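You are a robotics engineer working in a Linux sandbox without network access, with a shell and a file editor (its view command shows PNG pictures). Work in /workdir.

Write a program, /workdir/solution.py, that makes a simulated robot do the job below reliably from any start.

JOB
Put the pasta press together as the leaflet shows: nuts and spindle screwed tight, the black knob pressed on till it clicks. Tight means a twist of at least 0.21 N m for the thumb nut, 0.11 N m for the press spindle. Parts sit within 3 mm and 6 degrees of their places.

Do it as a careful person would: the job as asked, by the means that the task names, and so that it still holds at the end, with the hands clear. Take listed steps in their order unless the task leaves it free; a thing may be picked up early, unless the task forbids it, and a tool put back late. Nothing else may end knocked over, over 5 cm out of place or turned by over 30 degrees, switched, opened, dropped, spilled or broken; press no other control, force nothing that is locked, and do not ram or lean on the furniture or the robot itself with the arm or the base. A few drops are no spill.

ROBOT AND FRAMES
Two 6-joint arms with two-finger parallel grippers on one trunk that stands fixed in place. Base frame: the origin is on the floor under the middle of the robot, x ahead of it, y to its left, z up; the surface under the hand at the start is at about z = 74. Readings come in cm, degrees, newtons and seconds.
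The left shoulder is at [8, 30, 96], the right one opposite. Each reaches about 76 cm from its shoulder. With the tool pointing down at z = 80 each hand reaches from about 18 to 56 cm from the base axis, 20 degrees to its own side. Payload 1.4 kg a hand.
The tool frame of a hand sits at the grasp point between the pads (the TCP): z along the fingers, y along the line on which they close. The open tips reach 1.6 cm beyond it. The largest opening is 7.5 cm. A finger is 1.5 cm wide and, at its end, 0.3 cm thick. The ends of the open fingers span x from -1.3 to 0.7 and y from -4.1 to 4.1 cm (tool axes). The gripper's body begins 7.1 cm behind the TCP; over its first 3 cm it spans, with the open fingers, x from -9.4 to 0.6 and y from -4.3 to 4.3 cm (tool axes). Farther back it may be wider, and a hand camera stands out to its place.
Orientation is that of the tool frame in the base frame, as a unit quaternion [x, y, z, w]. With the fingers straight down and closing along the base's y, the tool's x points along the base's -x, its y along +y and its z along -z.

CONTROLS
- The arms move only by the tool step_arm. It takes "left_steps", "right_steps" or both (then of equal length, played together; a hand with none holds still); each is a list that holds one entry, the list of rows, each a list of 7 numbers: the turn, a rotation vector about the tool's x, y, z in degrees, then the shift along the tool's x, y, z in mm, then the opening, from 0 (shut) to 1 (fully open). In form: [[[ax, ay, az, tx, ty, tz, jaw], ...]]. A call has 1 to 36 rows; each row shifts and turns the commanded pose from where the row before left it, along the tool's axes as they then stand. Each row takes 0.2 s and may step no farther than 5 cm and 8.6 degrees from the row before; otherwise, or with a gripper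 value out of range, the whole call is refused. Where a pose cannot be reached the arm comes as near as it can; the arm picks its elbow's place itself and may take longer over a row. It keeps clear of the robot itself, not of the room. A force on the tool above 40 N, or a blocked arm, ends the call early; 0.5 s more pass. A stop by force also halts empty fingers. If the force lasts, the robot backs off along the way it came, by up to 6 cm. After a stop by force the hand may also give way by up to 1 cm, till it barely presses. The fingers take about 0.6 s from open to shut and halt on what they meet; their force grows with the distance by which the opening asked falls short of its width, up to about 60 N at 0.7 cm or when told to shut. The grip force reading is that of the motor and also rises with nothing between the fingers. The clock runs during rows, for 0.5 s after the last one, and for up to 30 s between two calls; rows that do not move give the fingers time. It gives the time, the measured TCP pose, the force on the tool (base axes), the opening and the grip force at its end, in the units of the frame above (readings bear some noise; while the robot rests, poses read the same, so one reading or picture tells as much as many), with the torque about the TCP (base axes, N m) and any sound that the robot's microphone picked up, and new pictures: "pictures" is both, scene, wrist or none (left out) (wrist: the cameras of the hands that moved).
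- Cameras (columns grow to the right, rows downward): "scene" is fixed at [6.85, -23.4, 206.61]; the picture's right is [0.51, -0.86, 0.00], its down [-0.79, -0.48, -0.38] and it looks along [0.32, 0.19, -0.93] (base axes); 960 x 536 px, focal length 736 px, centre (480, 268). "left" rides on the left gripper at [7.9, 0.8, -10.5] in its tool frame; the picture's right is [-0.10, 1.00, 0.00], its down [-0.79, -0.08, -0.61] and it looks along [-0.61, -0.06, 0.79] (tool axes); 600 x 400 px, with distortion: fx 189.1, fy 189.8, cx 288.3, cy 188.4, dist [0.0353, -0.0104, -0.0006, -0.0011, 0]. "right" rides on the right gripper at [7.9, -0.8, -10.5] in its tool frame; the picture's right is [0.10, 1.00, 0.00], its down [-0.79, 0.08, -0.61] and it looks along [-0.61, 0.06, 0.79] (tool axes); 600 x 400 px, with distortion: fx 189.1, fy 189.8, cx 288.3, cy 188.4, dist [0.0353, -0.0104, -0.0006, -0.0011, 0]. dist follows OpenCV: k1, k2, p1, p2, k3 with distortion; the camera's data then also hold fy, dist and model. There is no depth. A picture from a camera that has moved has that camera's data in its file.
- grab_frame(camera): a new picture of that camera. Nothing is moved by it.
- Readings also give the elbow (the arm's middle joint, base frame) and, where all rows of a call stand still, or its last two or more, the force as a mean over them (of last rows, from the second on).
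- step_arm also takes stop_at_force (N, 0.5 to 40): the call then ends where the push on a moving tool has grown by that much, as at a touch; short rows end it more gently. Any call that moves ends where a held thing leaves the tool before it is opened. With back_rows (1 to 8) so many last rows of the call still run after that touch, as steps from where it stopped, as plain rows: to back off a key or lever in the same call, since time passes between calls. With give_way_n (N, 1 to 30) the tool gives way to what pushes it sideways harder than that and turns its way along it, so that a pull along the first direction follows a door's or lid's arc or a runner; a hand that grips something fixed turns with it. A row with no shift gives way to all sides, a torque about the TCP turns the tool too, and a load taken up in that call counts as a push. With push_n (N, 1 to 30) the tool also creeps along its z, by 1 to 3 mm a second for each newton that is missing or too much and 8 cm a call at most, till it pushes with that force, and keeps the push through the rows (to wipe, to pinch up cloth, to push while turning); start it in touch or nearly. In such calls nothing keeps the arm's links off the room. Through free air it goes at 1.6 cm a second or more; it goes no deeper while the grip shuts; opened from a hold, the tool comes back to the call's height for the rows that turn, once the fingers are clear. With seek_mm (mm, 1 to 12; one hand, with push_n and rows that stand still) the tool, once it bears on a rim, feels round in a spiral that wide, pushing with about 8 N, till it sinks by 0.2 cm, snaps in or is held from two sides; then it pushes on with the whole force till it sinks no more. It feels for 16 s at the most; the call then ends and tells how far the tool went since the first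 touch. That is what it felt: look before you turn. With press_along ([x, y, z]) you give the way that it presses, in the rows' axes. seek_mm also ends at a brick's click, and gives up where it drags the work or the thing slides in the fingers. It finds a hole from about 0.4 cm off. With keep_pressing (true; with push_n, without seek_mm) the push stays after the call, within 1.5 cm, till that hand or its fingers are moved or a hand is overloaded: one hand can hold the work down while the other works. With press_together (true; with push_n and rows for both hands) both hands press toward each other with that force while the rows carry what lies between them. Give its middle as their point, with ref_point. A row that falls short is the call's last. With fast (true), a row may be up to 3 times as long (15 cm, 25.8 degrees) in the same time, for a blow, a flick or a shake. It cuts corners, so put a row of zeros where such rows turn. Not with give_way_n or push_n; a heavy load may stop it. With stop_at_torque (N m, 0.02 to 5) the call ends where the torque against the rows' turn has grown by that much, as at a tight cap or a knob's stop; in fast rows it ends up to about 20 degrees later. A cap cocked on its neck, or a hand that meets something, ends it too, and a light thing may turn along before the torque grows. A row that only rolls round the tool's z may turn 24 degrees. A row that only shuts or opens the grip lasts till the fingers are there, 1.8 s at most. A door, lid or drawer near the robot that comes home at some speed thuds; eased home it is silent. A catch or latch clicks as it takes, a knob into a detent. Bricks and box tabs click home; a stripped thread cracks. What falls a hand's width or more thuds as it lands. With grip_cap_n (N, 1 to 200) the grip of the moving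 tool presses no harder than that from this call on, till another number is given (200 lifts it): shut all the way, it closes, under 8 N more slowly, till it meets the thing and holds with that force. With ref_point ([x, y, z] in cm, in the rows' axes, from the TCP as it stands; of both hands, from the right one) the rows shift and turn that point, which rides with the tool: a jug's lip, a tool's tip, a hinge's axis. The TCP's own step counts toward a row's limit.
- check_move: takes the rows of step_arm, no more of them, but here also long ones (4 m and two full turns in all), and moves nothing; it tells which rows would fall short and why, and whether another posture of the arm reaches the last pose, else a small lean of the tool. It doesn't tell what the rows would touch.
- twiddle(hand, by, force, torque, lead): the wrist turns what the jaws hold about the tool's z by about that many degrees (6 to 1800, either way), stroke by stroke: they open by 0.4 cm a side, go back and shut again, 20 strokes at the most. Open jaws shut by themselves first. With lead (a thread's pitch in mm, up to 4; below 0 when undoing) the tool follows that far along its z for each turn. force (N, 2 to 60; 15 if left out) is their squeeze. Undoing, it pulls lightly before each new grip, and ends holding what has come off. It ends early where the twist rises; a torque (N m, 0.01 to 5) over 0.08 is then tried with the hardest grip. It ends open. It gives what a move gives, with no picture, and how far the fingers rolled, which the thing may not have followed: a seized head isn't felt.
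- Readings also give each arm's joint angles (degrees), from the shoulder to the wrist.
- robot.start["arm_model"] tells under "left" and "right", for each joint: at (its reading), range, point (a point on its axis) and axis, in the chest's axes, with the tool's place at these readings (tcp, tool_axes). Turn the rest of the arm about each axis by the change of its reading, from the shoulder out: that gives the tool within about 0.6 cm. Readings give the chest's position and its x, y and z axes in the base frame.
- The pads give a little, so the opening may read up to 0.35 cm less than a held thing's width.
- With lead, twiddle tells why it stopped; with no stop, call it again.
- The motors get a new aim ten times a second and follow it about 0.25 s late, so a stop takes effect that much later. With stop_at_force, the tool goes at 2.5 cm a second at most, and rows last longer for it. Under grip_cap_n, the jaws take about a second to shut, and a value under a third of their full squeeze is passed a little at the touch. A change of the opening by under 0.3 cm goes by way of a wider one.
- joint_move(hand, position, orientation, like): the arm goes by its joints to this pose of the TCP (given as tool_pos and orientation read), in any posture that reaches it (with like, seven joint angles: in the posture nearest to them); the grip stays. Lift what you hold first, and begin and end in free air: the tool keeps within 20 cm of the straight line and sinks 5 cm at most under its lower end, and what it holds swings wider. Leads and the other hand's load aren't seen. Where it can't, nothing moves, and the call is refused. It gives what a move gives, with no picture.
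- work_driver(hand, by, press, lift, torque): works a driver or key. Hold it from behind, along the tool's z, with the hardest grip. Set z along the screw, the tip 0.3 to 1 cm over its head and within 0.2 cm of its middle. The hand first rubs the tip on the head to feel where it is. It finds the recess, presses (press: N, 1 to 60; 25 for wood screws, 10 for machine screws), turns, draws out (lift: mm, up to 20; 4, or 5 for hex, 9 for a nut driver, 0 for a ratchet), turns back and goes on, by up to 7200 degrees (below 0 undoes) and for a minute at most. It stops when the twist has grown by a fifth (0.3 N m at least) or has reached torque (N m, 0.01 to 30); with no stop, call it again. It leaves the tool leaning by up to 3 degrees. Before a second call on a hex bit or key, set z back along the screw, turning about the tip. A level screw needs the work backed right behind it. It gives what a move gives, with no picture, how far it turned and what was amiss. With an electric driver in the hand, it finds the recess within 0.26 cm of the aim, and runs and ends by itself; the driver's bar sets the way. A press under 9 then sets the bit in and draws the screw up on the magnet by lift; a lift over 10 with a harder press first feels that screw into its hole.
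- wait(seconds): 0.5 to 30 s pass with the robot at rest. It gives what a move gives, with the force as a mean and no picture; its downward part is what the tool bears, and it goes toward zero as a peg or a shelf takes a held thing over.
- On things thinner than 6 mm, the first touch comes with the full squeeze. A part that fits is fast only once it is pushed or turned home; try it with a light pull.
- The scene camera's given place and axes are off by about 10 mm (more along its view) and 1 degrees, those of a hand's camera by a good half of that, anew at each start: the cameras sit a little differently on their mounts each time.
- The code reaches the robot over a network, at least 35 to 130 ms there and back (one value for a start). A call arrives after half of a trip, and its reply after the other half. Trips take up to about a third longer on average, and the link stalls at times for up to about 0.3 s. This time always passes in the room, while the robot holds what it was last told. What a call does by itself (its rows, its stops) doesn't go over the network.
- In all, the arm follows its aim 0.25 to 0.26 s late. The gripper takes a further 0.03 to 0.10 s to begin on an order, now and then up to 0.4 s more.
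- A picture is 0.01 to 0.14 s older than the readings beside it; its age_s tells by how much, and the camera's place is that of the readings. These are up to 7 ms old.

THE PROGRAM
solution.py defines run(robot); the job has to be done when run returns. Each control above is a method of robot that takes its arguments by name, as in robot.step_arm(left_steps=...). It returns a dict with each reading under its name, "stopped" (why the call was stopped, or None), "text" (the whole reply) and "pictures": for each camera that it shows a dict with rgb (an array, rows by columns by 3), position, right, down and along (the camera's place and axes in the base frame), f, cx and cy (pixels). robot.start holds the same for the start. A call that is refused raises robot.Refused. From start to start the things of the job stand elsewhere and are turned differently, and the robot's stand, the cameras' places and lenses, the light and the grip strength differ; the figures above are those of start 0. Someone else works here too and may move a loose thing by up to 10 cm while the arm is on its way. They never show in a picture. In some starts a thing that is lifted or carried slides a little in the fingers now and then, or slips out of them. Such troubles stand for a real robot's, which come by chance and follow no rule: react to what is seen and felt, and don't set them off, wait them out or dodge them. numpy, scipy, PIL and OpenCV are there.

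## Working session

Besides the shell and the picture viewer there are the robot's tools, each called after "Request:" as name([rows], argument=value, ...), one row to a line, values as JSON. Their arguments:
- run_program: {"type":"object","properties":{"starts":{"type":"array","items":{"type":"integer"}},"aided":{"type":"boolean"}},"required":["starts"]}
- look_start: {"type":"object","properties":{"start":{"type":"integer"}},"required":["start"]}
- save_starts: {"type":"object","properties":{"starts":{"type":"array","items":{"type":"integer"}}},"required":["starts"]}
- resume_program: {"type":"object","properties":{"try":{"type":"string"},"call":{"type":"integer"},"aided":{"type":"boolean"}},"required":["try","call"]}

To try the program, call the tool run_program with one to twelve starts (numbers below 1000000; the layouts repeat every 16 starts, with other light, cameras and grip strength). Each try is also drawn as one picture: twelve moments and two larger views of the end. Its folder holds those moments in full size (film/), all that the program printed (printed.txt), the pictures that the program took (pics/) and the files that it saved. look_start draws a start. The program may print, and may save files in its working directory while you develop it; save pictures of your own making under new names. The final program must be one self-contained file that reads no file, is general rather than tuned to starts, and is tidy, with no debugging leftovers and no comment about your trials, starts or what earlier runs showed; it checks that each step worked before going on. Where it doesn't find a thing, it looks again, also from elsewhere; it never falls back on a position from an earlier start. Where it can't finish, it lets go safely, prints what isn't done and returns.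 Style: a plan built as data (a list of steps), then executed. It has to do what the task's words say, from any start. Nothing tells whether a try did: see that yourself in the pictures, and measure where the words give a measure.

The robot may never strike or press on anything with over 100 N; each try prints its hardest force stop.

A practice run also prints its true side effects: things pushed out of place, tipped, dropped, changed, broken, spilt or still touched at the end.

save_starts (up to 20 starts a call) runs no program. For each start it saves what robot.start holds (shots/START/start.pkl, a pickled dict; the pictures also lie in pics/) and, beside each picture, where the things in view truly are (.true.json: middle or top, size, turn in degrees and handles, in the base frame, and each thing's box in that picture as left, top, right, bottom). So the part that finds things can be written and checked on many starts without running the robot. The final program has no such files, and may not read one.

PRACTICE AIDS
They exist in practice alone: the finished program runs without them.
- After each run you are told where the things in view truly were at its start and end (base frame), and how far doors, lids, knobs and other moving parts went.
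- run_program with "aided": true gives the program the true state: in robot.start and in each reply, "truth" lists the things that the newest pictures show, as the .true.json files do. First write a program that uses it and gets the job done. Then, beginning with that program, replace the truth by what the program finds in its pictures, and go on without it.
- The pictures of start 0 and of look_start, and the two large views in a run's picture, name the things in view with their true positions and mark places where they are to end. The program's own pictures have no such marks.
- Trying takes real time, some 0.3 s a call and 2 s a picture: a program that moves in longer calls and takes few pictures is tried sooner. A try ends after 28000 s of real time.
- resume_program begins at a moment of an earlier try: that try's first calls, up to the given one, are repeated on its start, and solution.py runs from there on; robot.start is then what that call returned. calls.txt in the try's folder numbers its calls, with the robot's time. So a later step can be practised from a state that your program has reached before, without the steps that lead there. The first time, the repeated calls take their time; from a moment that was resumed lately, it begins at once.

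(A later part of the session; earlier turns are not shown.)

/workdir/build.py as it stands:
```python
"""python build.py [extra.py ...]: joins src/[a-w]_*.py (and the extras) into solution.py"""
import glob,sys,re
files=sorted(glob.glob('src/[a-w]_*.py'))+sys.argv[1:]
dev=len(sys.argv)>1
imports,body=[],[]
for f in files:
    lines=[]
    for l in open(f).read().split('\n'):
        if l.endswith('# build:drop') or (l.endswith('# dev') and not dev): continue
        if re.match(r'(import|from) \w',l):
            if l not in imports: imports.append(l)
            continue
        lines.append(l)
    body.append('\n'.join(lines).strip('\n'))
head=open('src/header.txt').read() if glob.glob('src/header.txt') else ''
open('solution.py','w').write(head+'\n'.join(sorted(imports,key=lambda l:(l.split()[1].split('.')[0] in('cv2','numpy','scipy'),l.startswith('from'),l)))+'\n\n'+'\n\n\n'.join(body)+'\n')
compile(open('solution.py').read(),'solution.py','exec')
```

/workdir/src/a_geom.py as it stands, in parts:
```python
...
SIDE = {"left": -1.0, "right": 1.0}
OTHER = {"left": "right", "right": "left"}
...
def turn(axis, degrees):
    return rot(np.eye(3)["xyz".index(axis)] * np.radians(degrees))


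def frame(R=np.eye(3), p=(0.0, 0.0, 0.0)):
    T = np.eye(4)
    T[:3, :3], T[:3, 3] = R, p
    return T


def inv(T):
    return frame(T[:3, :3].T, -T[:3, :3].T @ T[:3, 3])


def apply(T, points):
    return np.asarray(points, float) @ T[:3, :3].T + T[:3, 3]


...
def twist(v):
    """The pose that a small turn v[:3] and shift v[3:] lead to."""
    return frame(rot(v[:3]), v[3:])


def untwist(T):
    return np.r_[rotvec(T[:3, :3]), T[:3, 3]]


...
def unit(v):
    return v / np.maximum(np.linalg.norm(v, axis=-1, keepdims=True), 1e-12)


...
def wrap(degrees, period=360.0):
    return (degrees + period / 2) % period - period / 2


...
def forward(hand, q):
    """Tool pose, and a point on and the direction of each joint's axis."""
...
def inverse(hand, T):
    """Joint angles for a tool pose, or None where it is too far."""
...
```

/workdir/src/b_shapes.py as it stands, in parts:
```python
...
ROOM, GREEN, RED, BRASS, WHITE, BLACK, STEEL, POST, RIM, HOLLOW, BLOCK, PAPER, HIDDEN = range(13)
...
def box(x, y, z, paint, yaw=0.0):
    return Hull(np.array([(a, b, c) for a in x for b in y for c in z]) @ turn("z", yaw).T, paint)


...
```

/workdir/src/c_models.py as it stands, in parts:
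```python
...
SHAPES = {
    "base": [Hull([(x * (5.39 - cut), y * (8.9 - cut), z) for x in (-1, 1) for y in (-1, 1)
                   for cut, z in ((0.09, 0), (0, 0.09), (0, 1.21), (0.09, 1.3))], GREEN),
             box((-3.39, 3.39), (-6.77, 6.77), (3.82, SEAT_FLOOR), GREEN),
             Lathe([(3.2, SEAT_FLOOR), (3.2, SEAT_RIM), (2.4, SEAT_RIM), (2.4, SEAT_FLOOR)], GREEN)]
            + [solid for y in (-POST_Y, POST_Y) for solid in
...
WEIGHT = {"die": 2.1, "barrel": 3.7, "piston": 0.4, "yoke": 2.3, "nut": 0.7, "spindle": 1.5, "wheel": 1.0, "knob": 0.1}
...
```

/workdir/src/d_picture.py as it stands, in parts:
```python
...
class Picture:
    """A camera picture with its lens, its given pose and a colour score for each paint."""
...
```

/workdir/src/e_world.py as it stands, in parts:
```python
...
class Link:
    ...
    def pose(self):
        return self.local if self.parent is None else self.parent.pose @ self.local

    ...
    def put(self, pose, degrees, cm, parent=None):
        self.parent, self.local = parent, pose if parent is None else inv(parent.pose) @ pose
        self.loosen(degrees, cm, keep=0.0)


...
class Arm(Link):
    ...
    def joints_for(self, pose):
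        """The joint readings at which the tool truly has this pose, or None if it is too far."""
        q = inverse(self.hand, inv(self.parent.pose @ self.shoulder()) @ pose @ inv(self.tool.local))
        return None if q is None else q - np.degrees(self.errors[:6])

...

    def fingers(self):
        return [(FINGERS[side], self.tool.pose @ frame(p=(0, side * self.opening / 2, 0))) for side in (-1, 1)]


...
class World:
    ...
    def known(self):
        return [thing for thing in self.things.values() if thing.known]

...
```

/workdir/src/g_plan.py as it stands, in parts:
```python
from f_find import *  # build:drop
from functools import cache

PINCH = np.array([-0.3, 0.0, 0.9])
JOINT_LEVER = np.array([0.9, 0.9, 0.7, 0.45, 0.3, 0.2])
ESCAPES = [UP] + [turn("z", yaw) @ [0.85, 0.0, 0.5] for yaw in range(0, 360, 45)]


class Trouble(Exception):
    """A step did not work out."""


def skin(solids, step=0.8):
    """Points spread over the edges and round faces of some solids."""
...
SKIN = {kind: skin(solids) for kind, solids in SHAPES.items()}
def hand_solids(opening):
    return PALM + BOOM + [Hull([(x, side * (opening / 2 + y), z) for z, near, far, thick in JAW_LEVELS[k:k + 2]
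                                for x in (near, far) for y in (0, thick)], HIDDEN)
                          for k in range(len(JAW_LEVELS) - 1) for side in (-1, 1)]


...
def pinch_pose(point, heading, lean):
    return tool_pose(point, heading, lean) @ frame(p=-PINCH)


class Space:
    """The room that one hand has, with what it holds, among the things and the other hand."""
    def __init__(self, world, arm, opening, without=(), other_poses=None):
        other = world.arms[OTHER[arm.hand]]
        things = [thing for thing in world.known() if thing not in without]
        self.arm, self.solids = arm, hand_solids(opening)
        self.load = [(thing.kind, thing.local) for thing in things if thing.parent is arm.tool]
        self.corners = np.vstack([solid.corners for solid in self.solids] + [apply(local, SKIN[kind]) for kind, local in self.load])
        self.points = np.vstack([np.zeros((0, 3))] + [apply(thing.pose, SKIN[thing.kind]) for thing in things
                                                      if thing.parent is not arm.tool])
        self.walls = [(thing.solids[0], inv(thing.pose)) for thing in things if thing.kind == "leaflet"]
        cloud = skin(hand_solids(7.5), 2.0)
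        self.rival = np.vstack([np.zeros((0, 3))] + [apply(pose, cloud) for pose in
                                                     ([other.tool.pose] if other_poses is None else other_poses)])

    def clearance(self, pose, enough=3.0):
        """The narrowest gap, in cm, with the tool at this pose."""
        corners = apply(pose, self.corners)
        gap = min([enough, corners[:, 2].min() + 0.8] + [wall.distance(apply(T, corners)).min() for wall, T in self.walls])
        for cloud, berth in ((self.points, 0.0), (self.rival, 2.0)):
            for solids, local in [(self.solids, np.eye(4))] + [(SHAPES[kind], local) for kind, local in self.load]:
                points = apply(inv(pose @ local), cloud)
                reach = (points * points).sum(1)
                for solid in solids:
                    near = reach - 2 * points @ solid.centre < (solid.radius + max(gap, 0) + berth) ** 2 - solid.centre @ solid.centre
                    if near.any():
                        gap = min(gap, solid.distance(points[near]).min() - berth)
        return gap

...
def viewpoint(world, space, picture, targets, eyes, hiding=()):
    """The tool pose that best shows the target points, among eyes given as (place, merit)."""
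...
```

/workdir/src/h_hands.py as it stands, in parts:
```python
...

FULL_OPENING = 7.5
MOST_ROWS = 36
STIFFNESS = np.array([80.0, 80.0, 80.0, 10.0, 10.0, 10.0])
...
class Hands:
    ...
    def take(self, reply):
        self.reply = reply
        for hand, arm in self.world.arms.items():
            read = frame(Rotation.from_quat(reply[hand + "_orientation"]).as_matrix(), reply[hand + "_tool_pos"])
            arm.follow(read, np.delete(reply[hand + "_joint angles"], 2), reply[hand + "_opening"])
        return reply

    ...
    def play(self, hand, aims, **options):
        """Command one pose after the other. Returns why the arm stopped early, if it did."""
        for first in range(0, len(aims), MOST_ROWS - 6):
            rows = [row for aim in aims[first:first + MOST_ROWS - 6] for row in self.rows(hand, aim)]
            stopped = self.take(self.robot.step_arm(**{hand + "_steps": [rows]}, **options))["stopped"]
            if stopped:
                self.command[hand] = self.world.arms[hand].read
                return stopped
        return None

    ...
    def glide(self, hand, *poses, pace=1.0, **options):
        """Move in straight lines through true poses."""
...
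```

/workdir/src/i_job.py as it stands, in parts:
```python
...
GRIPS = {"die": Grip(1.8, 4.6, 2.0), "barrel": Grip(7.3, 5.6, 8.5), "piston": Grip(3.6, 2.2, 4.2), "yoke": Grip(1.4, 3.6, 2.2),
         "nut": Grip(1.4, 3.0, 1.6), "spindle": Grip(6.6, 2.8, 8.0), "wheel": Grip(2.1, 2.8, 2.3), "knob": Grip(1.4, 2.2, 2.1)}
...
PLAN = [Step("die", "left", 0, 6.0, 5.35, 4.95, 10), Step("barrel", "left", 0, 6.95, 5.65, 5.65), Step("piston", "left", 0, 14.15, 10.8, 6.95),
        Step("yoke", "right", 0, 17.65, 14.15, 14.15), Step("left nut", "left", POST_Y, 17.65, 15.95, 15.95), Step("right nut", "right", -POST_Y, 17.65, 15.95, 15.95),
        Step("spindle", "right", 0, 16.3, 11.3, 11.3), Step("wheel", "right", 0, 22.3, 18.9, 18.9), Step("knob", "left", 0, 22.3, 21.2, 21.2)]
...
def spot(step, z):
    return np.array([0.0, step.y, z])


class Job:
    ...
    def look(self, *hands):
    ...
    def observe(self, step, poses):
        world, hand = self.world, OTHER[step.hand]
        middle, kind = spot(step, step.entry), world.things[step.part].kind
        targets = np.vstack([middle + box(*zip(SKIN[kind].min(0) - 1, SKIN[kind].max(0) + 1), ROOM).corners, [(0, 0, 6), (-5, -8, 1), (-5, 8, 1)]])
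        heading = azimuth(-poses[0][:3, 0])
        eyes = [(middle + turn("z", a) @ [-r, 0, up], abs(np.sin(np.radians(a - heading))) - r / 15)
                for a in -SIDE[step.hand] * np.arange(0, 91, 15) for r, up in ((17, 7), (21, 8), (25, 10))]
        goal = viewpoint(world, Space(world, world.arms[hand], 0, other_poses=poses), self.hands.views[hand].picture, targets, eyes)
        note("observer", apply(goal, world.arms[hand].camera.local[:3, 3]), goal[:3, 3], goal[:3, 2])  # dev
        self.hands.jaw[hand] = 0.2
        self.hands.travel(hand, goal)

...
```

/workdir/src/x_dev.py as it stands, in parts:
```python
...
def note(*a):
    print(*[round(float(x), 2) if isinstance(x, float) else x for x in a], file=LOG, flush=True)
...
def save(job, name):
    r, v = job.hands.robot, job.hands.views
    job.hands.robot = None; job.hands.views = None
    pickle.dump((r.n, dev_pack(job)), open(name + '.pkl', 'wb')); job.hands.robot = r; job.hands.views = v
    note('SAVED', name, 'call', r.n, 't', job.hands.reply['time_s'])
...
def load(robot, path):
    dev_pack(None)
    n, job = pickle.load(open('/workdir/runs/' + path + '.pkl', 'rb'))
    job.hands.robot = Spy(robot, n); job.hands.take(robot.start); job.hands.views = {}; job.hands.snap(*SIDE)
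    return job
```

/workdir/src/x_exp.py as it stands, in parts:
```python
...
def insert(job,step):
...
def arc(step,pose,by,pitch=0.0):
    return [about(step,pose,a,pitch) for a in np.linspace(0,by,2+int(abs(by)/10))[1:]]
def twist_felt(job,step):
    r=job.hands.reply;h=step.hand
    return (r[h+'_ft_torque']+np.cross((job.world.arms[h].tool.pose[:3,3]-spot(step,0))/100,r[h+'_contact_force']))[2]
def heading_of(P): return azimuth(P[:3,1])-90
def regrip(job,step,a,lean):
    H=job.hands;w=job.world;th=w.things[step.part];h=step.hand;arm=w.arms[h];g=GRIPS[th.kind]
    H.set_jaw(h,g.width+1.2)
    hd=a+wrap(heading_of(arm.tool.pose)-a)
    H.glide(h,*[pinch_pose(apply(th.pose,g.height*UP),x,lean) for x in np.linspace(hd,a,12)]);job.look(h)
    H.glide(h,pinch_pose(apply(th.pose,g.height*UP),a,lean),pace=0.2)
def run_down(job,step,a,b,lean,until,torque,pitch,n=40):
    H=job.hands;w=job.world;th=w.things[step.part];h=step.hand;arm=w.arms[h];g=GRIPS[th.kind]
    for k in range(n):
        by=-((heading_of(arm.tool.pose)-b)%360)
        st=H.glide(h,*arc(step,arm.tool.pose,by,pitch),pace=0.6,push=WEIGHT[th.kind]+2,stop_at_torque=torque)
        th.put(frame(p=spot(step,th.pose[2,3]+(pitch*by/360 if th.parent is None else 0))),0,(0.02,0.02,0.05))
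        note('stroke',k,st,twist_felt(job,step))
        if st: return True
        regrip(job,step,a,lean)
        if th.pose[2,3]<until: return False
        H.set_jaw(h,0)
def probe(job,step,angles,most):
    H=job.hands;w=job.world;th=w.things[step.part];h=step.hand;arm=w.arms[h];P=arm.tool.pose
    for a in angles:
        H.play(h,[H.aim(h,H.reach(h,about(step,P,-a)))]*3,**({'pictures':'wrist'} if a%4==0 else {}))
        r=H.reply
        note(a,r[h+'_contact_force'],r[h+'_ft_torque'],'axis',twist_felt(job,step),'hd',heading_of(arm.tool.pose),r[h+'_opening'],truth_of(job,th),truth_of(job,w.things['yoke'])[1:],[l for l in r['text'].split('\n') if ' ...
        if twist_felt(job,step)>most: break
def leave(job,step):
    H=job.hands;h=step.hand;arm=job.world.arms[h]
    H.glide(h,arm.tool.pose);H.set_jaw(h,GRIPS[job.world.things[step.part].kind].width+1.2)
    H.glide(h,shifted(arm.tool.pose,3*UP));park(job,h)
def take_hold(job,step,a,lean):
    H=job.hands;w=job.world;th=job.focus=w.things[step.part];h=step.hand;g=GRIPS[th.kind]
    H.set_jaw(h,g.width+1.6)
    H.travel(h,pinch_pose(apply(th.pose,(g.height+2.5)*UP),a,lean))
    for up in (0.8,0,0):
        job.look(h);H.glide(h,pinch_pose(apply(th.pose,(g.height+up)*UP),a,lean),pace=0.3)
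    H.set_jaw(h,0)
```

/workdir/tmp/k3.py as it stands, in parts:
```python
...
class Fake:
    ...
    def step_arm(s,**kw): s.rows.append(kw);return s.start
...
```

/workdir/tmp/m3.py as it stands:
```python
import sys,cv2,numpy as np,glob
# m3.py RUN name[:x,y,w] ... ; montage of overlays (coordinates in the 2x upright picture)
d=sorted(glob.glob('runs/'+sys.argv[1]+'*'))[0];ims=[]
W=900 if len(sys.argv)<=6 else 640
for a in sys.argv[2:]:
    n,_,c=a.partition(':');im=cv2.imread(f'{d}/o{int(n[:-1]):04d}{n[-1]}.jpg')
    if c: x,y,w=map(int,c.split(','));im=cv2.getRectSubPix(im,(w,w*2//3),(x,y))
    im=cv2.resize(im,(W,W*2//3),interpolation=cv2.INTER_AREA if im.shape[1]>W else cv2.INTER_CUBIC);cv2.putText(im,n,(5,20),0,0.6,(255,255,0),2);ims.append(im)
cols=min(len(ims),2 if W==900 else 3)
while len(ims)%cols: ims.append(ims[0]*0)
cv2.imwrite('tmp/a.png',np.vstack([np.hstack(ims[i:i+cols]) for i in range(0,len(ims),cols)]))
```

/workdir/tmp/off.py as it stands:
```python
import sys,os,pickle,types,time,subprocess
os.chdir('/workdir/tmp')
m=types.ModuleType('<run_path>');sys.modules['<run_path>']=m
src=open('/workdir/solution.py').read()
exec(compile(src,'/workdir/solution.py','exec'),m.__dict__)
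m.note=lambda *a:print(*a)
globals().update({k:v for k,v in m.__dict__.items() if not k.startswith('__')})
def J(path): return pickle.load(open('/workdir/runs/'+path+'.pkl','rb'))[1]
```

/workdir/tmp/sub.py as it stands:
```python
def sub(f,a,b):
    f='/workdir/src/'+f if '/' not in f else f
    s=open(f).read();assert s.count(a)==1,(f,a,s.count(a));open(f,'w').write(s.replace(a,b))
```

Request:
resume_program(try="017_start5", call=257, aided=true)

```text
start 5: the program ran to its end; ended at 846 s after 133 calls; force stops 0; side effects: none; picture: runs/020_start5/film.png
truly, at the start (base frame, cm): pasta die middle [45.5, 8.4, 75.0], turned -99.0 degrees; press barrel middle [58.1, 26.1, 78.2], turned -92.0 degrees; press piston middle [48.3, 19.0, 76.1], turned -100.0 degrees; press yoke middle [37.1, -16.2, 75.1], turned -87.0 degrees; hand wheel middle [58.1, -29.9, 75.1], turned -92.0 degrees; thumb nut middle [53.9, 10.8, 74.8], turned -85.0 degrees; thumb nut middle [47.0, -20.7, 74.8], turned -72.0 degrees; press spindle middle [48.5, -38.0, 80.3], turned -90.0 degrees; spindle knob middle [59.6, 17.7, 75.0], turned -94.0 degrees; leaflet middle [76.9, -10.2, 87.3], turned -85.0 degrees
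truly, at the end (base frame, cm): press barrel middle [50.1, -5.1, 83.9], turned -87.0 degrees; press piston middle [50.1, -5.0, 83.1], turned -85.0 degrees; press yoke middle [50.0, -5.1, 89.3], turned -90.0 degrees; hand wheel middle [58.1, -29.9, 75.1], turned -92.0 degrees; thumb nut middle [50.0, 0.2, 90.8], turned -44.0 degrees; thumb nut middle [50.0, -10.2, 91.5], turned -137.0 degrees; press spindle middle [48.5, -38.0, 80.3], turned -90.0 degrees; spindle knob middle [59.6, 17.7, 75.0], turned -94.0 degrees; leaflet middle [76.9, -10.2, 87.3], turned -85.0 degrees
```

```bash
cd /workdir; grep -v "^  lean\|settle\|stop_at_torque': 0.[0-9]*}  F" runs/020_start5/log.txt | sed 's/base [0-9/ ]*//' | cut -c1-200
```

```text
stroke 0 None 0.07
  #262 look nut [-0.02  5.21 16.54] [0. 0.]  35/70 true [ 0.   5.2 16.5] 0 -162.0
stroke 1 None 0.06
  #268 look nut [-0.02  5.22 16.47] [0. 0.]  37/69 true [ 0.   5.2 16.4] 0 76.0
stroke 2 None 0.09
  #274 look nut [-0.01  5.22 16.44] [0. 0.]  35/70 true [ 0.   5.2 16.4] 0 -44.0
stroke 3 None 0.1
  #280 look nut [-0.01  5.22 16.39] [0. 0.]  36/70 true [ 0.   5.2 16.3] 0 -164.0
stroke 4 None 0.1
  #286 look nut [-0.01  5.22 16.35] [0. 0.]  37/67 true [ 0.   5.2 16.3] 0 74.0
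stroke 5 None 0.08
  #292 look nut [-0.01  5.23 16.32] [0. 0.]  37/71 true [ 0.   5.2 16.3] 0 -46.0
stroke 6 None 0.11
  #298 look nut [-0.01  5.22 16.28] [0. 0.]  32/65 true [ 0.   5.2 16.2] 0 -163.0
stroke 7 None 0.09
  #304 look nut [-0.01  5.22 16.24] [0. 0.]  27/64 true [ 0.   5.2 16.2] 0 75.0
stroke 8 None 0.05
  #310 look nut [-0.01  5.22 16.19] [0. 0.]  34/66 true [ 0.   5.2 16.1] 0 -45.0
stroke 9 None 0.06
  #316 look nut [-0.01  5.22 16.16] [0. 0.]  35/69 true [ 0.   5.2 16.1] 0 -163.0
stroke 10 None 0.08
  #322 look nut [-0.01  5.22 16.13] [0. 0.]  36/69 true [ 0.   5.2 16.1] 0 76.0
stroke 11 None 0.09
  #328 look nut [-0.01  5.22 16.08] [0. 0.]  41/72 true [ 0.   5.2 16. ] 0 -44.0
SAVED left_down call 334 t 750.8
== right nut
grip 25 12.88 19.53
  #339 look nut [ -3.03 -15.76   0.  ] [0. 0.]  69/75 true [ -3.  -15.7   0. ] 0 -72.0
  #341 look nut [ -3.02 -15.75   0.  ] [0. 0.]  75/81 true [ -3.  -15.7   0. ] 0 -72.0
  #343 look nut [ -2.99 -15.78   0.  ] [0. 0.]  77/84 true [ -3.  -15.7   0. ] 0 -72.0
  #345 look nut [ -2.99 -15.79   0.  ] [0. 0.]  82/87 true [ -3.  -15.7   0. ] 0 -72.0
  #347 look nut [ -3.   -15.79   0.  ] [0. 0.]  81/81 true [ -3.  -15.7   0. ] 0 -72.0
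pick error [ 0.24 -0.04 -0.06 -0.37 -0.68 -0.58]
opening 2.87 52.9
WEIGHT nut [0.16 0.34 0.48]
  #353 look nut [ -3.   -15.72   3.  ] [ 0.2 -0.1]  64/68 true [ -3.  -15.7   3. ] 1 -72.0
observer [-17.68  12.48  27.65] [-6.95 12.65 18.88] [ 0.26  0.02 -0.97]
  #358 look nut [ 0.23 -5.37 19.31] [ 0.6 -0.3]  22/27 62/68 true [ 0.2 -5.4 19.3] 1 -65.0
  #361 look nut [-0.07 -5.25 17.95] [-0.  -0.2]  20/22 53/64 true [-0.1 -5.3 17.9] 1 -65.0
  #363 look nut [ 0.04 -5.21 18.2 ] [-0. -0.]  18/21 54/64 true [ 0.  -5.2 18.2] 2 -65.0
SAVED rightnut_over call 363 t 809.4
  enter [ 0.09 -5.24 17.1 ] [0.8, 0.4, 0.2]
  #366 look nut [ 0.01 -5.19 16.71] [ 0.  -0.1]  21/23 63/70 true [ 0.  -5.2 16.7] 0 -65.0
  #367 {'stop_at_torque': 0.25} stopped in row 13 (right hand): the torque grew by the amount asked; the commanded pose is now the measured one F [0.9, 0.5, 2.3] M [0.26, -0.19, -0.06] op 2.88
stroke 0 stopped in row 13 (right hand): the torque grew by the amount asked; the commanded pose is now the measured one -0.07
  #368 look nut [ 0.03 -5.2  16.7 ] [0. 0.]  35/36 54/61 true [ 0.  -5.2 16.7] 0 -119.0
SAVED right_stop call 368 t 820.1
1 [-0.9, -0.1, 1.1] [0.11, -0.05, 0.06] axis 0.06 hd -35.23 2.88 (array([ 0. , -5.2, 17.5]), 0, -119.0) (0, -90.0) []
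2 [-1.6, -1.8, -1.6] [-0.03, 0.03, 0.05] axis 0.06 hd -35.83 2.88 (array([ 0. , -5.2, 17.5]), 0, -120.0) (0, -90.0) []
3 [-1.3, -1.7, -1.9] [0.06, -0.03, 0.03] axis 0.04 hd -36.88 2.88 (array([ 0. , -5.2, 17.5]), 0, -121.0) (0, -90.0) []
4 [-1.7, -2.6, -2.0] [0.05, -0.07, 0.05] axis 0.07 hd -38.12 2.88 (array([ 0. , -5.2, 17.5]), 0, -122.0) (0, -90.0) []
5 [-1.9, -1.5, -1.9] [0.11, -0.08, -0.03] axis -0.01 hd -39.03 2.88 (array([ 0. , -5.2, 17.5]), 0, -123.0) (0, -90.0) []
6 [-4.0, -2.4, -2.9] [0.31, -0.23, 0.03] axis 0.06 hd -40.35 2.88 (array([ 0. , -5.2, 17.5]), 0, -124.0) (0, -90.0) []
7 [-1.8, -1.5, -1.2] [0.07, 0.07, 0.03] axis 0.04 hd -41.2 2.88 (array([ 0. , -5.2, 17.5]), 0, -125.0) (0, -90.0) []
8 [-2.6, -2.4, -1.5] [0.08, -0.04, -0.03] axis -0.01 hd -42.07 2.88 (array([ 0. , -5.2, 17.5]), 0, -126.0) (0, -90.0) []
9 [-2.2, -1.0, -1.5] [0.02, 0.05, 0.03] axis 0.04 hd -42.72 2.88 (array([ 0. , -5.2, 17.5]), 0, -126.0) (0, -90.0) []
10 [-2.1, -0.5, -1.3] [0.11, -0.09, -0.02] axis -0.01 hd -44.29 2.88 (array([ 0. , -5.2, 17.5]), 0, -128.0) (0, -90.0) []
11 [-2.1, -1.5, -1.3] [0.01, 0.04, 0.02] axis 0.04 hd -45.07 2.88 (array([ 0. , -5.2, 17.5]), 0, -129.0) (0, -90.0) []
12 [-1.9, -2.7, -2.1] [0.03, 0.04, 0.03] axis 0.05 hd -45.68 2.88 (array([ 0. , -5.2, 17.5]), 0, -129.0) (0, -90.0) []
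13 [1.1, -0.4, 2.5] [0.16, 0.01, 0.0] axis -0.0 hd -47.45 2.88 (array([ 0. , -5.2, 17.5]), 0, -131.0) (0, -90.0) []
14 [-1.6, -1.9, -2.0] [0.08, 0.04, 0.04] axis 0.06 hd -47.98 2.88 (array([ 0. , -5.2, 17.5]), 0, -132.0) (0, -90.0) []
15 [-2.5, -1.6, -1.1] [0.05, 0.03, -0.02] axis -0.0 hd -48.87 2.88 (array([ 0. , -5.2, 17.5]), 0, -132.0) (0, -90.0) []
16 [-2.3, -1.6, -1.9] [0.07, 0.03, 0.0] axis 0.02 hd -49.92 2.88 (array([ 0. , -5.2, 17.5]), 0, -133.0) (0, -90.0) []
17 [-2.0, -2.0, -1.8] [0.09, -0.02, 0.01] axis 0.03 hd -51.27 2.88 (array([ 0. , -5.2, 17.5]), 0, -135.0) (0, -90.0) []
18 [-2.4, -2.3, -2.2] [0.1, -0.03, 0.04] axis 0.06 hd -52.21 2.88 (array([ 0. , -5.2, 17.5]), 0, -136.0) (0, -90.0) []
19 [-2.0, -2.8, -2.1] [0.16, -0.07, 0.07] axis 0.09 hd -53.3 2.88 (array([ 0. , -5.2, 17.5]), 0, -137.0) (0, -90.0) []
20 [0.2, -0.3, 0.9] [0.04, 0.04, 0.04] axis 0.04 hd -53.68 2.88 (array([ 0. , -5.2, 17.5]), 0, -137.0) (0, -90.0) []
FAILED the right hand does not reach
SAVED end call 390 t 846.0
```

```bash
cd /workdir && python - <<'EOF'
import sys;sys.path.insert(0,'tmp')
from sub import sub
sub('x_exp.py',"""        by=-((heading_of(arm.tool.pose)-b)%360)
        st=H.glide(h,*arc(step,arm.tool.pose,by,pitch),pace=0.6,push=WEIGHT[th.kind]+2,stop_at_torque=torque)
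        th.put(frame(p=spot(step,th.pose[2,3]+(pitch*by/360 if th.parent is None else 0))),0,(0.02,0.02,0.05))
        note('stroke',k,st,twist_felt(job,step))
        if st: return True
        regrip(job,step,a,lean)
""","""        h0=heading_of(arm.tool.pose)
        while (by:=b-(a+b)/2-wrap(heading_of(arm.tool.pose)-(a+b)/2))<-10:
            st=H.glide(h,*arc(step,arm.tool.pose,by,pitch),pace=0.6 if th.pose[2,3]>step.seat+1.2*pitch else 0.25,push=WEIGHT[th.kind]+2,stop_at_torque=torque)
            note('stroke',k,st,twist_felt(job,step))
            if st and probe(job,step,range(1,9),torque+0.1): return True
        th.put(frame(p=spot(step,th.pose[2,3]+(pitch*wrap(b-h0)/360 if th.parent is None else 0))),0,(0.02,0.02,0.05))
        regrip(job,step,a,lean)
""")
sub('x_exp.py',"if twist_felt(job,step)>most: break","if twist_felt(job,step)>most: return True")
sub('x_exp.py',"np.linspace(hd,a,12)]);job.look(h)","np.linspace(hd,a,12)]);job.look(OTHER[h],h)")
EOF
cat > src/x_run.py <<'EOF'
def run(robot):
    job=load(robot,'020_start5/right_stop')
    for th in job.world.things.values(): th.solids=SHAPES[th.kind]
    try:
        L,R=PLAN[4:6]
        run_down(job,R,90,-40,40,15.7,0.25,0.125);job.look('left','right');save(job,'right_stop')
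        leave(job,R)
        take_hold(job,L,25,40);run_down(job,L,25,-95,40,15.7,0.25,0.125);save(job,'left_stop')
        leave(job,L)
        save(job,'nuts_done')
        take_hold(job,R,60,40);probe(job,R,range(1,41),2.0)
    except Trouble as e: note('FAILED',e)
    save(job,'end')
EOF
python build.py src/x_dev.py src/x_exp.py src/x_run.py
```

```text
(no output)
```

Request:
resume_program(try="020_start5", call=368, aided=true)

```text
start 5: the program crashed; ended at 825 s after 5 calls; force stops 0; side effects: none; picture: runs/021_start5/film.png
truly, at the start (base frame, cm): pasta die middle [45.5, 8.4, 75.0], turned -99.0 degrees; press barrel middle [58.1, 26.1, 78.2], turned -92.0 degrees; press piston middle [48.3, 19.0, 76.1], turned -100.0 degrees; press yoke middle [37.1, -16.2, 75.1], turned -87.0 degrees; hand wheel middle [58.1, -29.9, 75.1], turned -92.0 degrees; thumb nut middle [53.9, 10.8, 74.8], turned -85.0 degrees; thumb nut middle [47.0, -20.7, 74.8], turned -72.0 degrees; press spindle middle [48.5, -38.0, 80.3], turned -90.0 degrees; spindle knob middle [59.6, 17.7, 75.0], turned -94.0 degrees; leaflet middle [76.9, -10.2, 87.3], turned -85.0 degrees
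truly, at the end (base frame, cm): press barrel middle [50.1, -5.1, 83.9], turned -87.0 degrees; press piston middle [50.1, -5.0, 83.1], turned -85.0 degrees; press yoke middle [50.0, -5.1, 89.3], turned -90.0 degrees; hand wheel middle [58.1, -29.9, 75.1], turned -92.0 degrees; thumb nut middle [50.0, 0.2, 90.8], turned -44.0 degrees; thumb nut middle [50.0, -10.2, 91.5], turned -119.0 degrees; press spindle middle [48.5, -38.0, 80.3], turned -90.0 degrees; spindle knob middle [59.6, 17.7, 75.0], turned -94.0 degrees; leaflet middle [76.9, -10.2, 87.3], turned -85.0 degrees
Traceback (most recent call last):
  File "solution.py", line 1383, in run
    run_down(job,R,90,-40,40,15.7,0.25,0.125);job.look('left','right');save(job,'right_stop')
    ~~~~~~~~^^^^^^^^^^^^^^^^^^^^^^^^^^^^^^^^^
  File "solution.py", line 1355, in run_down
    regrip(job,step,a,lean)
    ~~~~~~^^^^^^^^^^^^^^^^^
  File "solution.py", line 1345, in regrip
    H.glide(h,pinch_pose(apply(th.pose,g.height*UP),a,lean),pace=0.2)
    ~~~~~~~^^^^^^^^^^^^^^^^^^^^^^^^^^^^^^^^^^^^^^^^^^^^^^^^^^^^^^^^^^
  File "solution.py", line 1022, in glide
    return self.follow(hand, waypoints, pace, **options)
           ~~~~~~~~~~~^^^^^^^^^^^^^^^^^^^^^^^^^^^^^^^^^^
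  File "solution.py", line 1007, in follow
    return self.play(hand, [self.aim(hand, q, push) for q in led], **options)
           ~~~~~~~~~^^^^^^^^^^^^^^^^^^^^^^^^^^^^^^^^^^^^^^^^^^^^^^^^^^^^^^^^^
  File "solution.py", line 966, in play
    stopped = self.take(self.robot.step_arm(**{hand + "_steps": [rows]}, **options))["stopped"]
                        ~~~~~~~~~~~~~~~~~~~^^^^^^^^^^^^^^^^^^^^^^^^^^^^^^^^^^^^^^^^
  File "solution.py", line 1234, in call
    r = getattr(self.r, name)(**kw)
Refused: the rows must be a list of 1 to 36 entries
```

```bash
cd /workdir; grep -v "^  lean\|settle\|stop_at_torque': 0.[0-9]*}  F" runs/021_start5/log.txt | sed 's/base [0-9/ ]*//;s/the torque grew.*measured one//;s/(array//' | cut -c1-200
```

```text
  #371 {} right hand out of reach, approached as far as the arm can: row 3 (row 3: the arm would meet the other arm; short by 0.1 cm and 4.0 degrees) F [2.6, 1.2, 0.1] M [-0.02, 0.02, 0.01] op 4.18
  #372 look nut [-0.02 -5.22 16.71] [-0.  0.]  17/17 50/81 true [ 0.  -5.2 16.7] 0 -119.0
```

```bash
cd /workdir/tmp && export OMP_NUM_THREADS=1 && cat > t10.py <<'EOF'
from off import *
job=J('020_start5/right_stop');w=job.world
f=open('/workdir/runs/021_start5/calls.pkl','rb')
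cmd=job.hands.command['right']
while True:
    try: n,kw,r=pickle.load(f)
    except EOFError: break
    for row in kw.get('right_steps',[[]])[0]: cmd=cmd@twist(np.r_[np.radians(row[:3]),np.array(row[3:6])/10])
    read=frame(Rotation.from_quat(r['right_orientation']).as_matrix(),r['right_tool_pos'])
    print(n,len(kw.get('right_steps',[[]])[0]),untwist(inv(cmd)@read)*[57,57,57,1,1,1],r['right_joint angles'],inverse('right',cmd))
    if n==371: print(r['text'])
for h in SIDE:
    a=w.arms[h];T,p,ax=forward(h,a.joints);print(h,T[:3,3],p[2:5],apply(T,a.camera.local[:3,3]))
s=Space(w,w.arms['right'],4,without=w.known());print(s.clearance(w.arms['right'].tool.pose,20))
EOF
python t10.py; cd ..; python tmp/m3.py 021 372l 372r
```

```text
369 1 [ 0.    0.    0.   -0.02  0.    0.02] [27.8, 44.8, 0.0, 52.7, 72.1, 112.2, 63.7] [ 27.81  44.85  52.71  72.17 112.25  63.77]
370 2 [ 0.02  0.01  0.11 -0.02  0.01  0.02] [27.8, 44.8, 0.0, 52.7, 72.1, 112.2, 63.8] [ 27.81  44.85  52.71  72.17 112.25  63.77]
371 24 [75.91 -3.78 97.95 -1.22  0.46  0.6 ] [31.5, 37.6, 0.0, 68.3, 58.6, 122.8, 64.8] [ 14.89  42.28  61.51  65.9   52.58 -67.58]
time_s: 823.3
left_tool_pos: [43.17, 7.43, 93.43]
left_orientation: [-0.057, 0.991, -0.008, 0.123]
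left_contact_force: [0.0, 0.2, -0.7]
left_ft_torque: [-0.03, 0.0, 0.01]
left_opening: 0.14
left_grip_force: 0.1
left_joint angles: [30.5, 33.4, 0.0, 70.8, 63.4, 97.0, 36.3]
left_elbow: [20.21, 21.62, 118.0]
right_tool_pos: [49.73, -9.82, 92.83]
right_orientation: [0.309, 0.9, -0.089, 0.295]
right_contact_force: [2.6, 1.2, 0.1]
right_ft_torque: [-0.02, 0.02, 0.01]
right_opening: 4.18
right_grip_force: 0.2
right_joint angles: [31.5, 37.6, 0.0, 68.3, 58.6, 122.8, 64.8]
right_elbow: [21.4, -20.51, 116.9]
right hand out of reach, approached as far as the arm can: row 3 (row 3: the arm would meet the other arm; short by 0.1 cm and 4.0 degrees)
right joints allow a turn about the tool's z of: [50.0, 0.0]
chest position: [-0.0, -0.01, 96.01]
chest axes: [[1.0, 0.0, 0.0], [0.0, 1.0, 0.0], [0.0, 0.0, 1.0]]
372 1 [75.91 -3.78 97.95 -1.21  0.46  0.6 ] [31.5, 37.6, 0.0, 68.3, 58.6, 122.8, 64.8] [ 14.89  42.28  61.51  65.9   52.58 -67.58]
left [43.23  7.42 93.43] [[ 20.25  21.61 118.04]
 [ 41.98   8.81 117.85]
 [ 43.36   7.99 110.62]] [ 32.61   7.12 102.34]
right [49.81 -9.87 93.24] [[ 24.22 -20.39 114.73]
 [ 46.4   -8.7  117.48]
 [ 47.59  -8.07 110.21]] [41.08 -3.99 99.5 ]
-0.5208016528129762
```

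View /workdir/runs/021_start5/film.png

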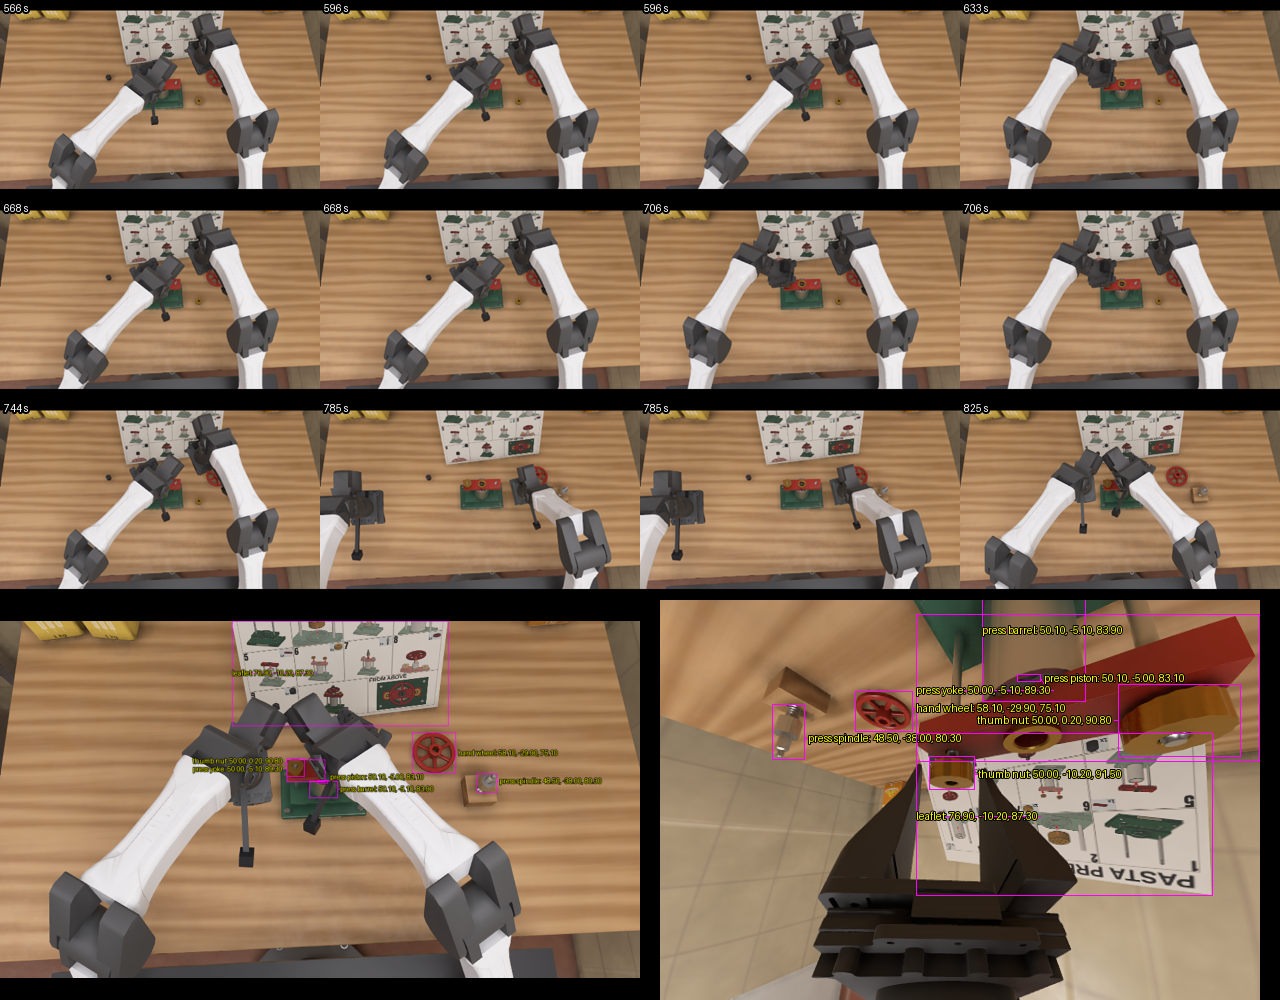

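```bash
cd /workdir && python - <<'EOF'
import sys;sys.path.insert(0,'tmp')
from sub import sub
sub('e_world.py','''    def fingers(self):''','''    def limbs(self, pose):
        """Points along the middle of the forearm and of the wrist's housings, with the tool at this pose."""
        joints = self.joints_for(pose)
        _, points, axes = forward(self.hand, self.joints if joints is None else joints)
        elbow, wrist, centre = points[2:5]
        nose = -6.5 * SIDE[self.hand] * axes[4]
        return apply(self.parent.pose, [*np.linspace(elbow, wrist, 7)[2:], centre, centre + nose, (centre + wrist) / 2 + nose])

    def fingers(self):''')
sub('g_plan.py','''        cloud = skin(hand_solids(7.5), 2.0)
        self.rival = np.vstack([np.zeros((0, 3))] + [apply(pose, cloud) for pose in
                                                     ([other.tool.pose] if other_poses is None else other_poses)])
''','''        poses, cloud = [other.tool.pose] if other_poses is None else other_poses, skin(hand_solids(7.5), 2.0)
        self.rival = np.vstack([np.zeros((0, 3))] + [apply(pose, cloud) for pose in poses]
                               + [point + LIMB_RADIUS * BALL for pose in poses for point in other.limbs(pose)])
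''')
sub('g_plan.py','''        for cloud, berth in ((self.points, 0.0), (self.rival, 2.0)):''','''        if len(self.rival):
            gap = min(gap, cdist(self.arm.limbs(pose), self.rival).min() - LIMB_RADIUS - 2.0)
        for cloud, berth in ((self.points, 0.0), (self.rival, 2.0)):''')
sub('g_plan.py','''from functools import cache
''','''from functools import cache
from scipy.spatial.distance import cdist
''')
sub('g_plan.py','''

class Trouble''','''
LIMB_RADIUS = 4.0
BALL = unit(np.array([(x, y, z) for x in (-1, 0, 1) for y in (-1, 0, 1) for z in (-1, 0, 1)], float))


class Trouble''')
sub('g_plan.py','''0, 360, 45)]

LIMB''','''0, 360, 45)]
LIMB''')
sub('h_hands.py','''        for first in range(0, len(aims), MOST_ROWS - 6):
            rows = [row for aim in aims[first:first + MOST_ROWS - 6] for row in self.rows(hand, aim)]
            stopped = self.take(self.robot.step_arm(**{hand + "_steps": [rows]}, **options))["stopped"]
            if stopped:
                self.command[hand] = self.world.arms[hand].read
                return stopped
        return None''','''        rows = (row for aim in aims for row in self.rows(hand, aim))
        while batch := list(islice(rows, MOST_ROWS)):
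            reply = self.take(self.robot.step_arm(**{hand + "_steps": [batch]}, **options))
            if reply["stopped"] or "out of reach" in reply["text"]:
                self.command[hand] = self.world.arms[hand].read
                return reply["stopped"] or "a pose was out of reach"
        return None''')
sub('h_hands.py','''
FULL_OPENING =''','''from itertools import islice

FULL_OPENING =''')
EOF
cat > src/x_run.py <<'EOF'
def watch(job,step,a,b,lean,zs):
    job.observe(step,[pinch_pose(spot(step,z+GRIPS[step.part.split()[-1]].height),x,lean) for z in zs for x in [(a+b)/2,*np.linspace(a,b,6)]])
def run(robot):
    job=load(robot,'020_start5/right_stop')
    for th in job.world.things.values(): th.solids=SHAPES[th.kind]
    try:
        L,R=PLAN[4:6]
        watch(job,R,95,-40,40,[16.3])
        run_down(job,R,95,-40,40,15.7,0.25,0.125);job.look('left','right');save(job,'right_stop')
        leave(job,R);watch(job,L,25,-95,40,[16.3])
        take_hold(job,L,25,40);run_down(job,L,25,-95,40,15.7,0.25,0.125);save(job,'left_stop')
        leave(job,L)
        save(job,'nuts_done')
        take_hold(job,R,60,40);probe(job,R,range(1,41),2.0)
    except Trouble as e: note('FAILED',e)
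    save(job,'end')
EOF
python build.py src/x_dev.py src/x_exp.py src/x_run.py
cat > tmp/lg.sh <<'EOF'
#!/bin/bash
grep -v "^  lean\|settle\|stop_at_torque': 0.[0-9]*}  F" /workdir/runs/$1*/log.txt | sed 's/base [0-9/ ]*//;s/the torque grew.*measured one//;s/(array//;s/  */ /g' | cut -c1-200
EOF
chmod +x tmp/lg.sh
```

```text
(no output)
```

Request:
resume_program(try="020_start5", call=368, aided=true)

```text
start 5: the program ran to its end; ended at 821 s after 1 calls; force stops 0; side effects: pp nut1 is still touched; picture: runs/022_start5/film.png
truly, at the start (base frame, cm): pasta die middle [45.5, 8.4, 75.0], turned -99.0 degrees; press barrel middle [58.1, 26.1, 78.2], turned -92.0 degrees; press piston middle [48.3, 19.0, 76.1], turned -100.0 degrees; press yoke middle [37.1, -16.2, 75.1], turned -87.0 degrees; hand wheel middle [58.1, -29.9, 75.1], turned -92.0 degrees; thumb nut middle [53.9, 10.8, 74.8], turned -85.0 degrees; thumb nut middle [47.0, -20.7, 74.8], turned -72.0 degrees; press spindle middle [48.5, -38.0, 80.3], turned -90.0 degrees; spindle knob middle [59.6, 17.7, 75.0], turned -94.0 degrees; leaflet middle [76.9, -10.2, 87.3], turned -85.0 degrees
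truly, at the end (base frame, cm): press barrel middle [50.1, -5.1, 83.9], turned -87.0 degrees; press piston middle [50.1, -5.0, 83.1], turned -85.0 degrees; press yoke middle [50.0, -5.1, 89.3], turned -90.0 degrees; hand wheel middle [58.1, -29.9, 75.1], turned -92.0 degrees; thumb nut middle [50.0, 0.2, 90.8], turned -44.0 degrees; thumb nut middle [50.0, -10.2, 91.5], turned -119.0 degrees; press spindle middle [48.5, -38.0, 80.3], turned -90.0 degrees; spindle knob middle [59.6, 17.7, 75.0], turned -94.0 degrees; leaflet middle [76.9, -10.2, 87.3], turned -85.0 degrees
```

```bash
cd /workdir; tmp/lg.sh 022
```

```text
FAILED the left hand has no place to look from
SAVED end call 369 t 820.9
```

```bash
cd /workdir/tmp && export OMP_NUM_THREADS=1 && cat > t10.py <<'EOF'
from off import *
job=J('020_start5/right_stop');w=job.world
_,pics,_=pickle.load(open('/workdir/runs/020_start5/v0368.pkl','rb'))
for step,a,b,zs in((PLAN[5],95,-40,[17.7]),(PLAN[5],95,-25,[17.7]),(PLAN[4],25,-95,[17.7]),(PLAN[6],95,-25,[18,24])):
  hand=OTHER[step.hand];pic=Picture(pics[hand])
  poses=[pinch_pose(spot(step,z),x,40) for x in np.linspace(a,b,6) for z in zs]
  middle, kind = spot(step, step.entry), w.things[step.part].kind
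  targets = np.vstack([middle + box(*zip(SKIN[kind].min(0) - 1, SKIN[kind].max(0) + 1), ROOM).corners, [(0, 0, 6), (-5, -8, 1), (-5, 8, 1)]])
  sp=Space(w, w.arms[hand], 0, other_poses=poses)
  print(step.part,a,b)
  for an in -SIDE[step.hand] * np.arange(0, 91, 15):
    for r, up in ((17, 7), (21, 8), (25, 10),(29,8),(33,8)):
        eye=middle + turn("z", -an) @ [-r, 0, up]
        eye=middle + turn("z", an) @ [-r, 0, up]
        try:
            P=viewpoint(w,sp,pic,targets,[(eye,0)]);print(' ',an,r,eye,P[:3,3],P[:3,2],round(heading_of(P)));break
        except Trouble: pass
EOF
time python t10.py
```

```text
right nut 95 -40
  -45.0 29 [-20.51  15.31  25.65] [-6.72 15.83 27.02] [ 0.86  0.07 -0.5 ] 5
  -60.0 29 [-14.5   19.91  25.65] [-6.73 17.62 14.4 ] [ 0.  0. -1.] -12
  -75.0 29 [-7.51 22.81 25.65] [ 2.46 18.84 16.87] [ 0.25 -0.08 -0.97] -19
  -90.0 29 [-0.   23.8  25.65] [ 9.36 13.82 23.41] [ 0.51 -0.49 -0.71] -44
right nut 95 -25
  -30.0 29 [-25.11   9.3   25.65] [-12.16  10.03  30.54] [ 0.96  0.1  -0.26] 6
  -45.0 25 [-17.68  12.48  27.65] [-9.85 14.57 16.4 ] [ 0.  0. -1.] 19
  -60.0 25 [-12.5   16.45  27.65] [-1.79 15.73 18.87] [ 0.26 -0.   -0.97] -1
  -75.0 25 [-6.47 18.95 27.65] [ 4.89 13.41 21.95] [ 0.46 -0.2  -0.87] -23
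  -90.0 29 [-0.   23.8  25.65] [ 6.52 11.64 27.02] [ 0.44 -0.75 -0.5 ] -59
left nut 25 -95
  30.0 29 [-25.11  -9.3   25.65] [-13.37 -12.62  26.67] [ 0.82 -0.29 -0.5 ] -19
  45.0 25 [-17.68 -12.48  27.65] [-10.83 -14.04  17.61] [ 0.  0. -1.] -19
  60.0 25 [-12.5  -16.45  27.65] [ -5.53 -15.64  17.61] [ 0.  0. -1.] 0
  75.0 25 [ -6.47 -18.95  27.65] [  1.73 -14.41  19.76] [ 0.24  0.11 -0.97] 24
  90.0 25 [ -0.   -19.8   27.65] [  9.18 -11.98  25.49] [ 0.57  0.42 -0.71] 37
spindle 95 -25
  -45.0 25 [-17.68  17.68  26.3 ] [-12.77  18.07  13.34] [-0.25 -0.05 -0.97] 11
  -60.0 25 [-12.5   21.65  26.3 ] [-1.98 19.55 17.52] [ 0.26 -0.04 -0.97] -8
  -75.0 25 [-6.47 24.15 26.3 ] [ 3.65 20.59 17.52] [ 0.25 -0.07 -0.97] -16
  -90.0 25 [-0.  25.  26.3] [ 9.62 15.27 24.06] [ 0.52 -0.48 -0.71] -43
real	0m6.526s
user	0m6.460s
sys	0m0.056s
```

```bash
cd /workdir && python - <<'EOF'
import sys;sys.path.insert(0,'tmp')
from sub import sub
sub('i_job.py','(21, 8), (25, 10))]','(21, 8), (25, 9), (29, 9))]')
EOF
sed -i 's/95,-40/95,-25/g' src/x_run.py; sed -i 's/        watch(job,R,95,-25,40,\[16.3\])/        park(job,"left");watch(job,R,95,-40,40,[16.3])/' src/x_run.py
python build.py src/x_dev.py src/x_exp.py src/x_run.py
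```

```text
(no output)
```

Request:
resume_program(try="020_start5", call=368, aided=true)

```text
start 5: the program ran to its end; ended at 1309 s after 248 calls; force stops 0; side effects: pp nut1 is still touched; picture: runs/023_start5/film.png
truly, at the start (base frame, cm): pasta die middle [45.5, 8.4, 75.0], turned -99.0 degrees; press barrel middle [58.1, 26.1, 78.2], turned -92.0 degrees; press piston middle [48.3, 19.0, 76.1], turned -100.0 degrees; press yoke middle [37.1, -16.2, 75.1], turned -87.0 degrees; hand wheel middle [58.1, -29.9, 75.1], turned -92.0 degrees; thumb nut middle [53.9, 10.8, 74.8], turned -85.0 degrees; thumb nut middle [47.0, -20.7, 74.8], turned -72.0 degrees; press spindle middle [48.5, -38.0, 80.3], turned -90.0 degrees; spindle knob middle [59.6, 17.7, 75.0], turned -94.0 degrees; leaflet middle [76.9, -10.2, 87.3], turned -85.0 degrees
truly, at the end (base frame, cm): press barrel middle [50.1, -5.1, 83.9], turned -87.0 degrees; press piston middle [50.1, -5.0, 83.1], turned -85.0 degrees; press yoke middle [50.0, -5.1, 89.3], turned -90.0 degrees; hand wheel middle [58.1, -29.9, 75.1], turned -92.0 degrees; thumb nut middle [50.0, 0.2, 90.8], turned -132.0 degrees; thumb nut middle [50.0, -10.2, 90.8], turned -124.0 degrees; press spindle middle [48.5, -38.0, 80.3], turned -90.0 degrees; spindle knob middle [59.6, 17.7, 75.0], turned -94.0 degrees; leaflet middle [76.9, -10.2, 87.3], turned -85.0 degrees
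```

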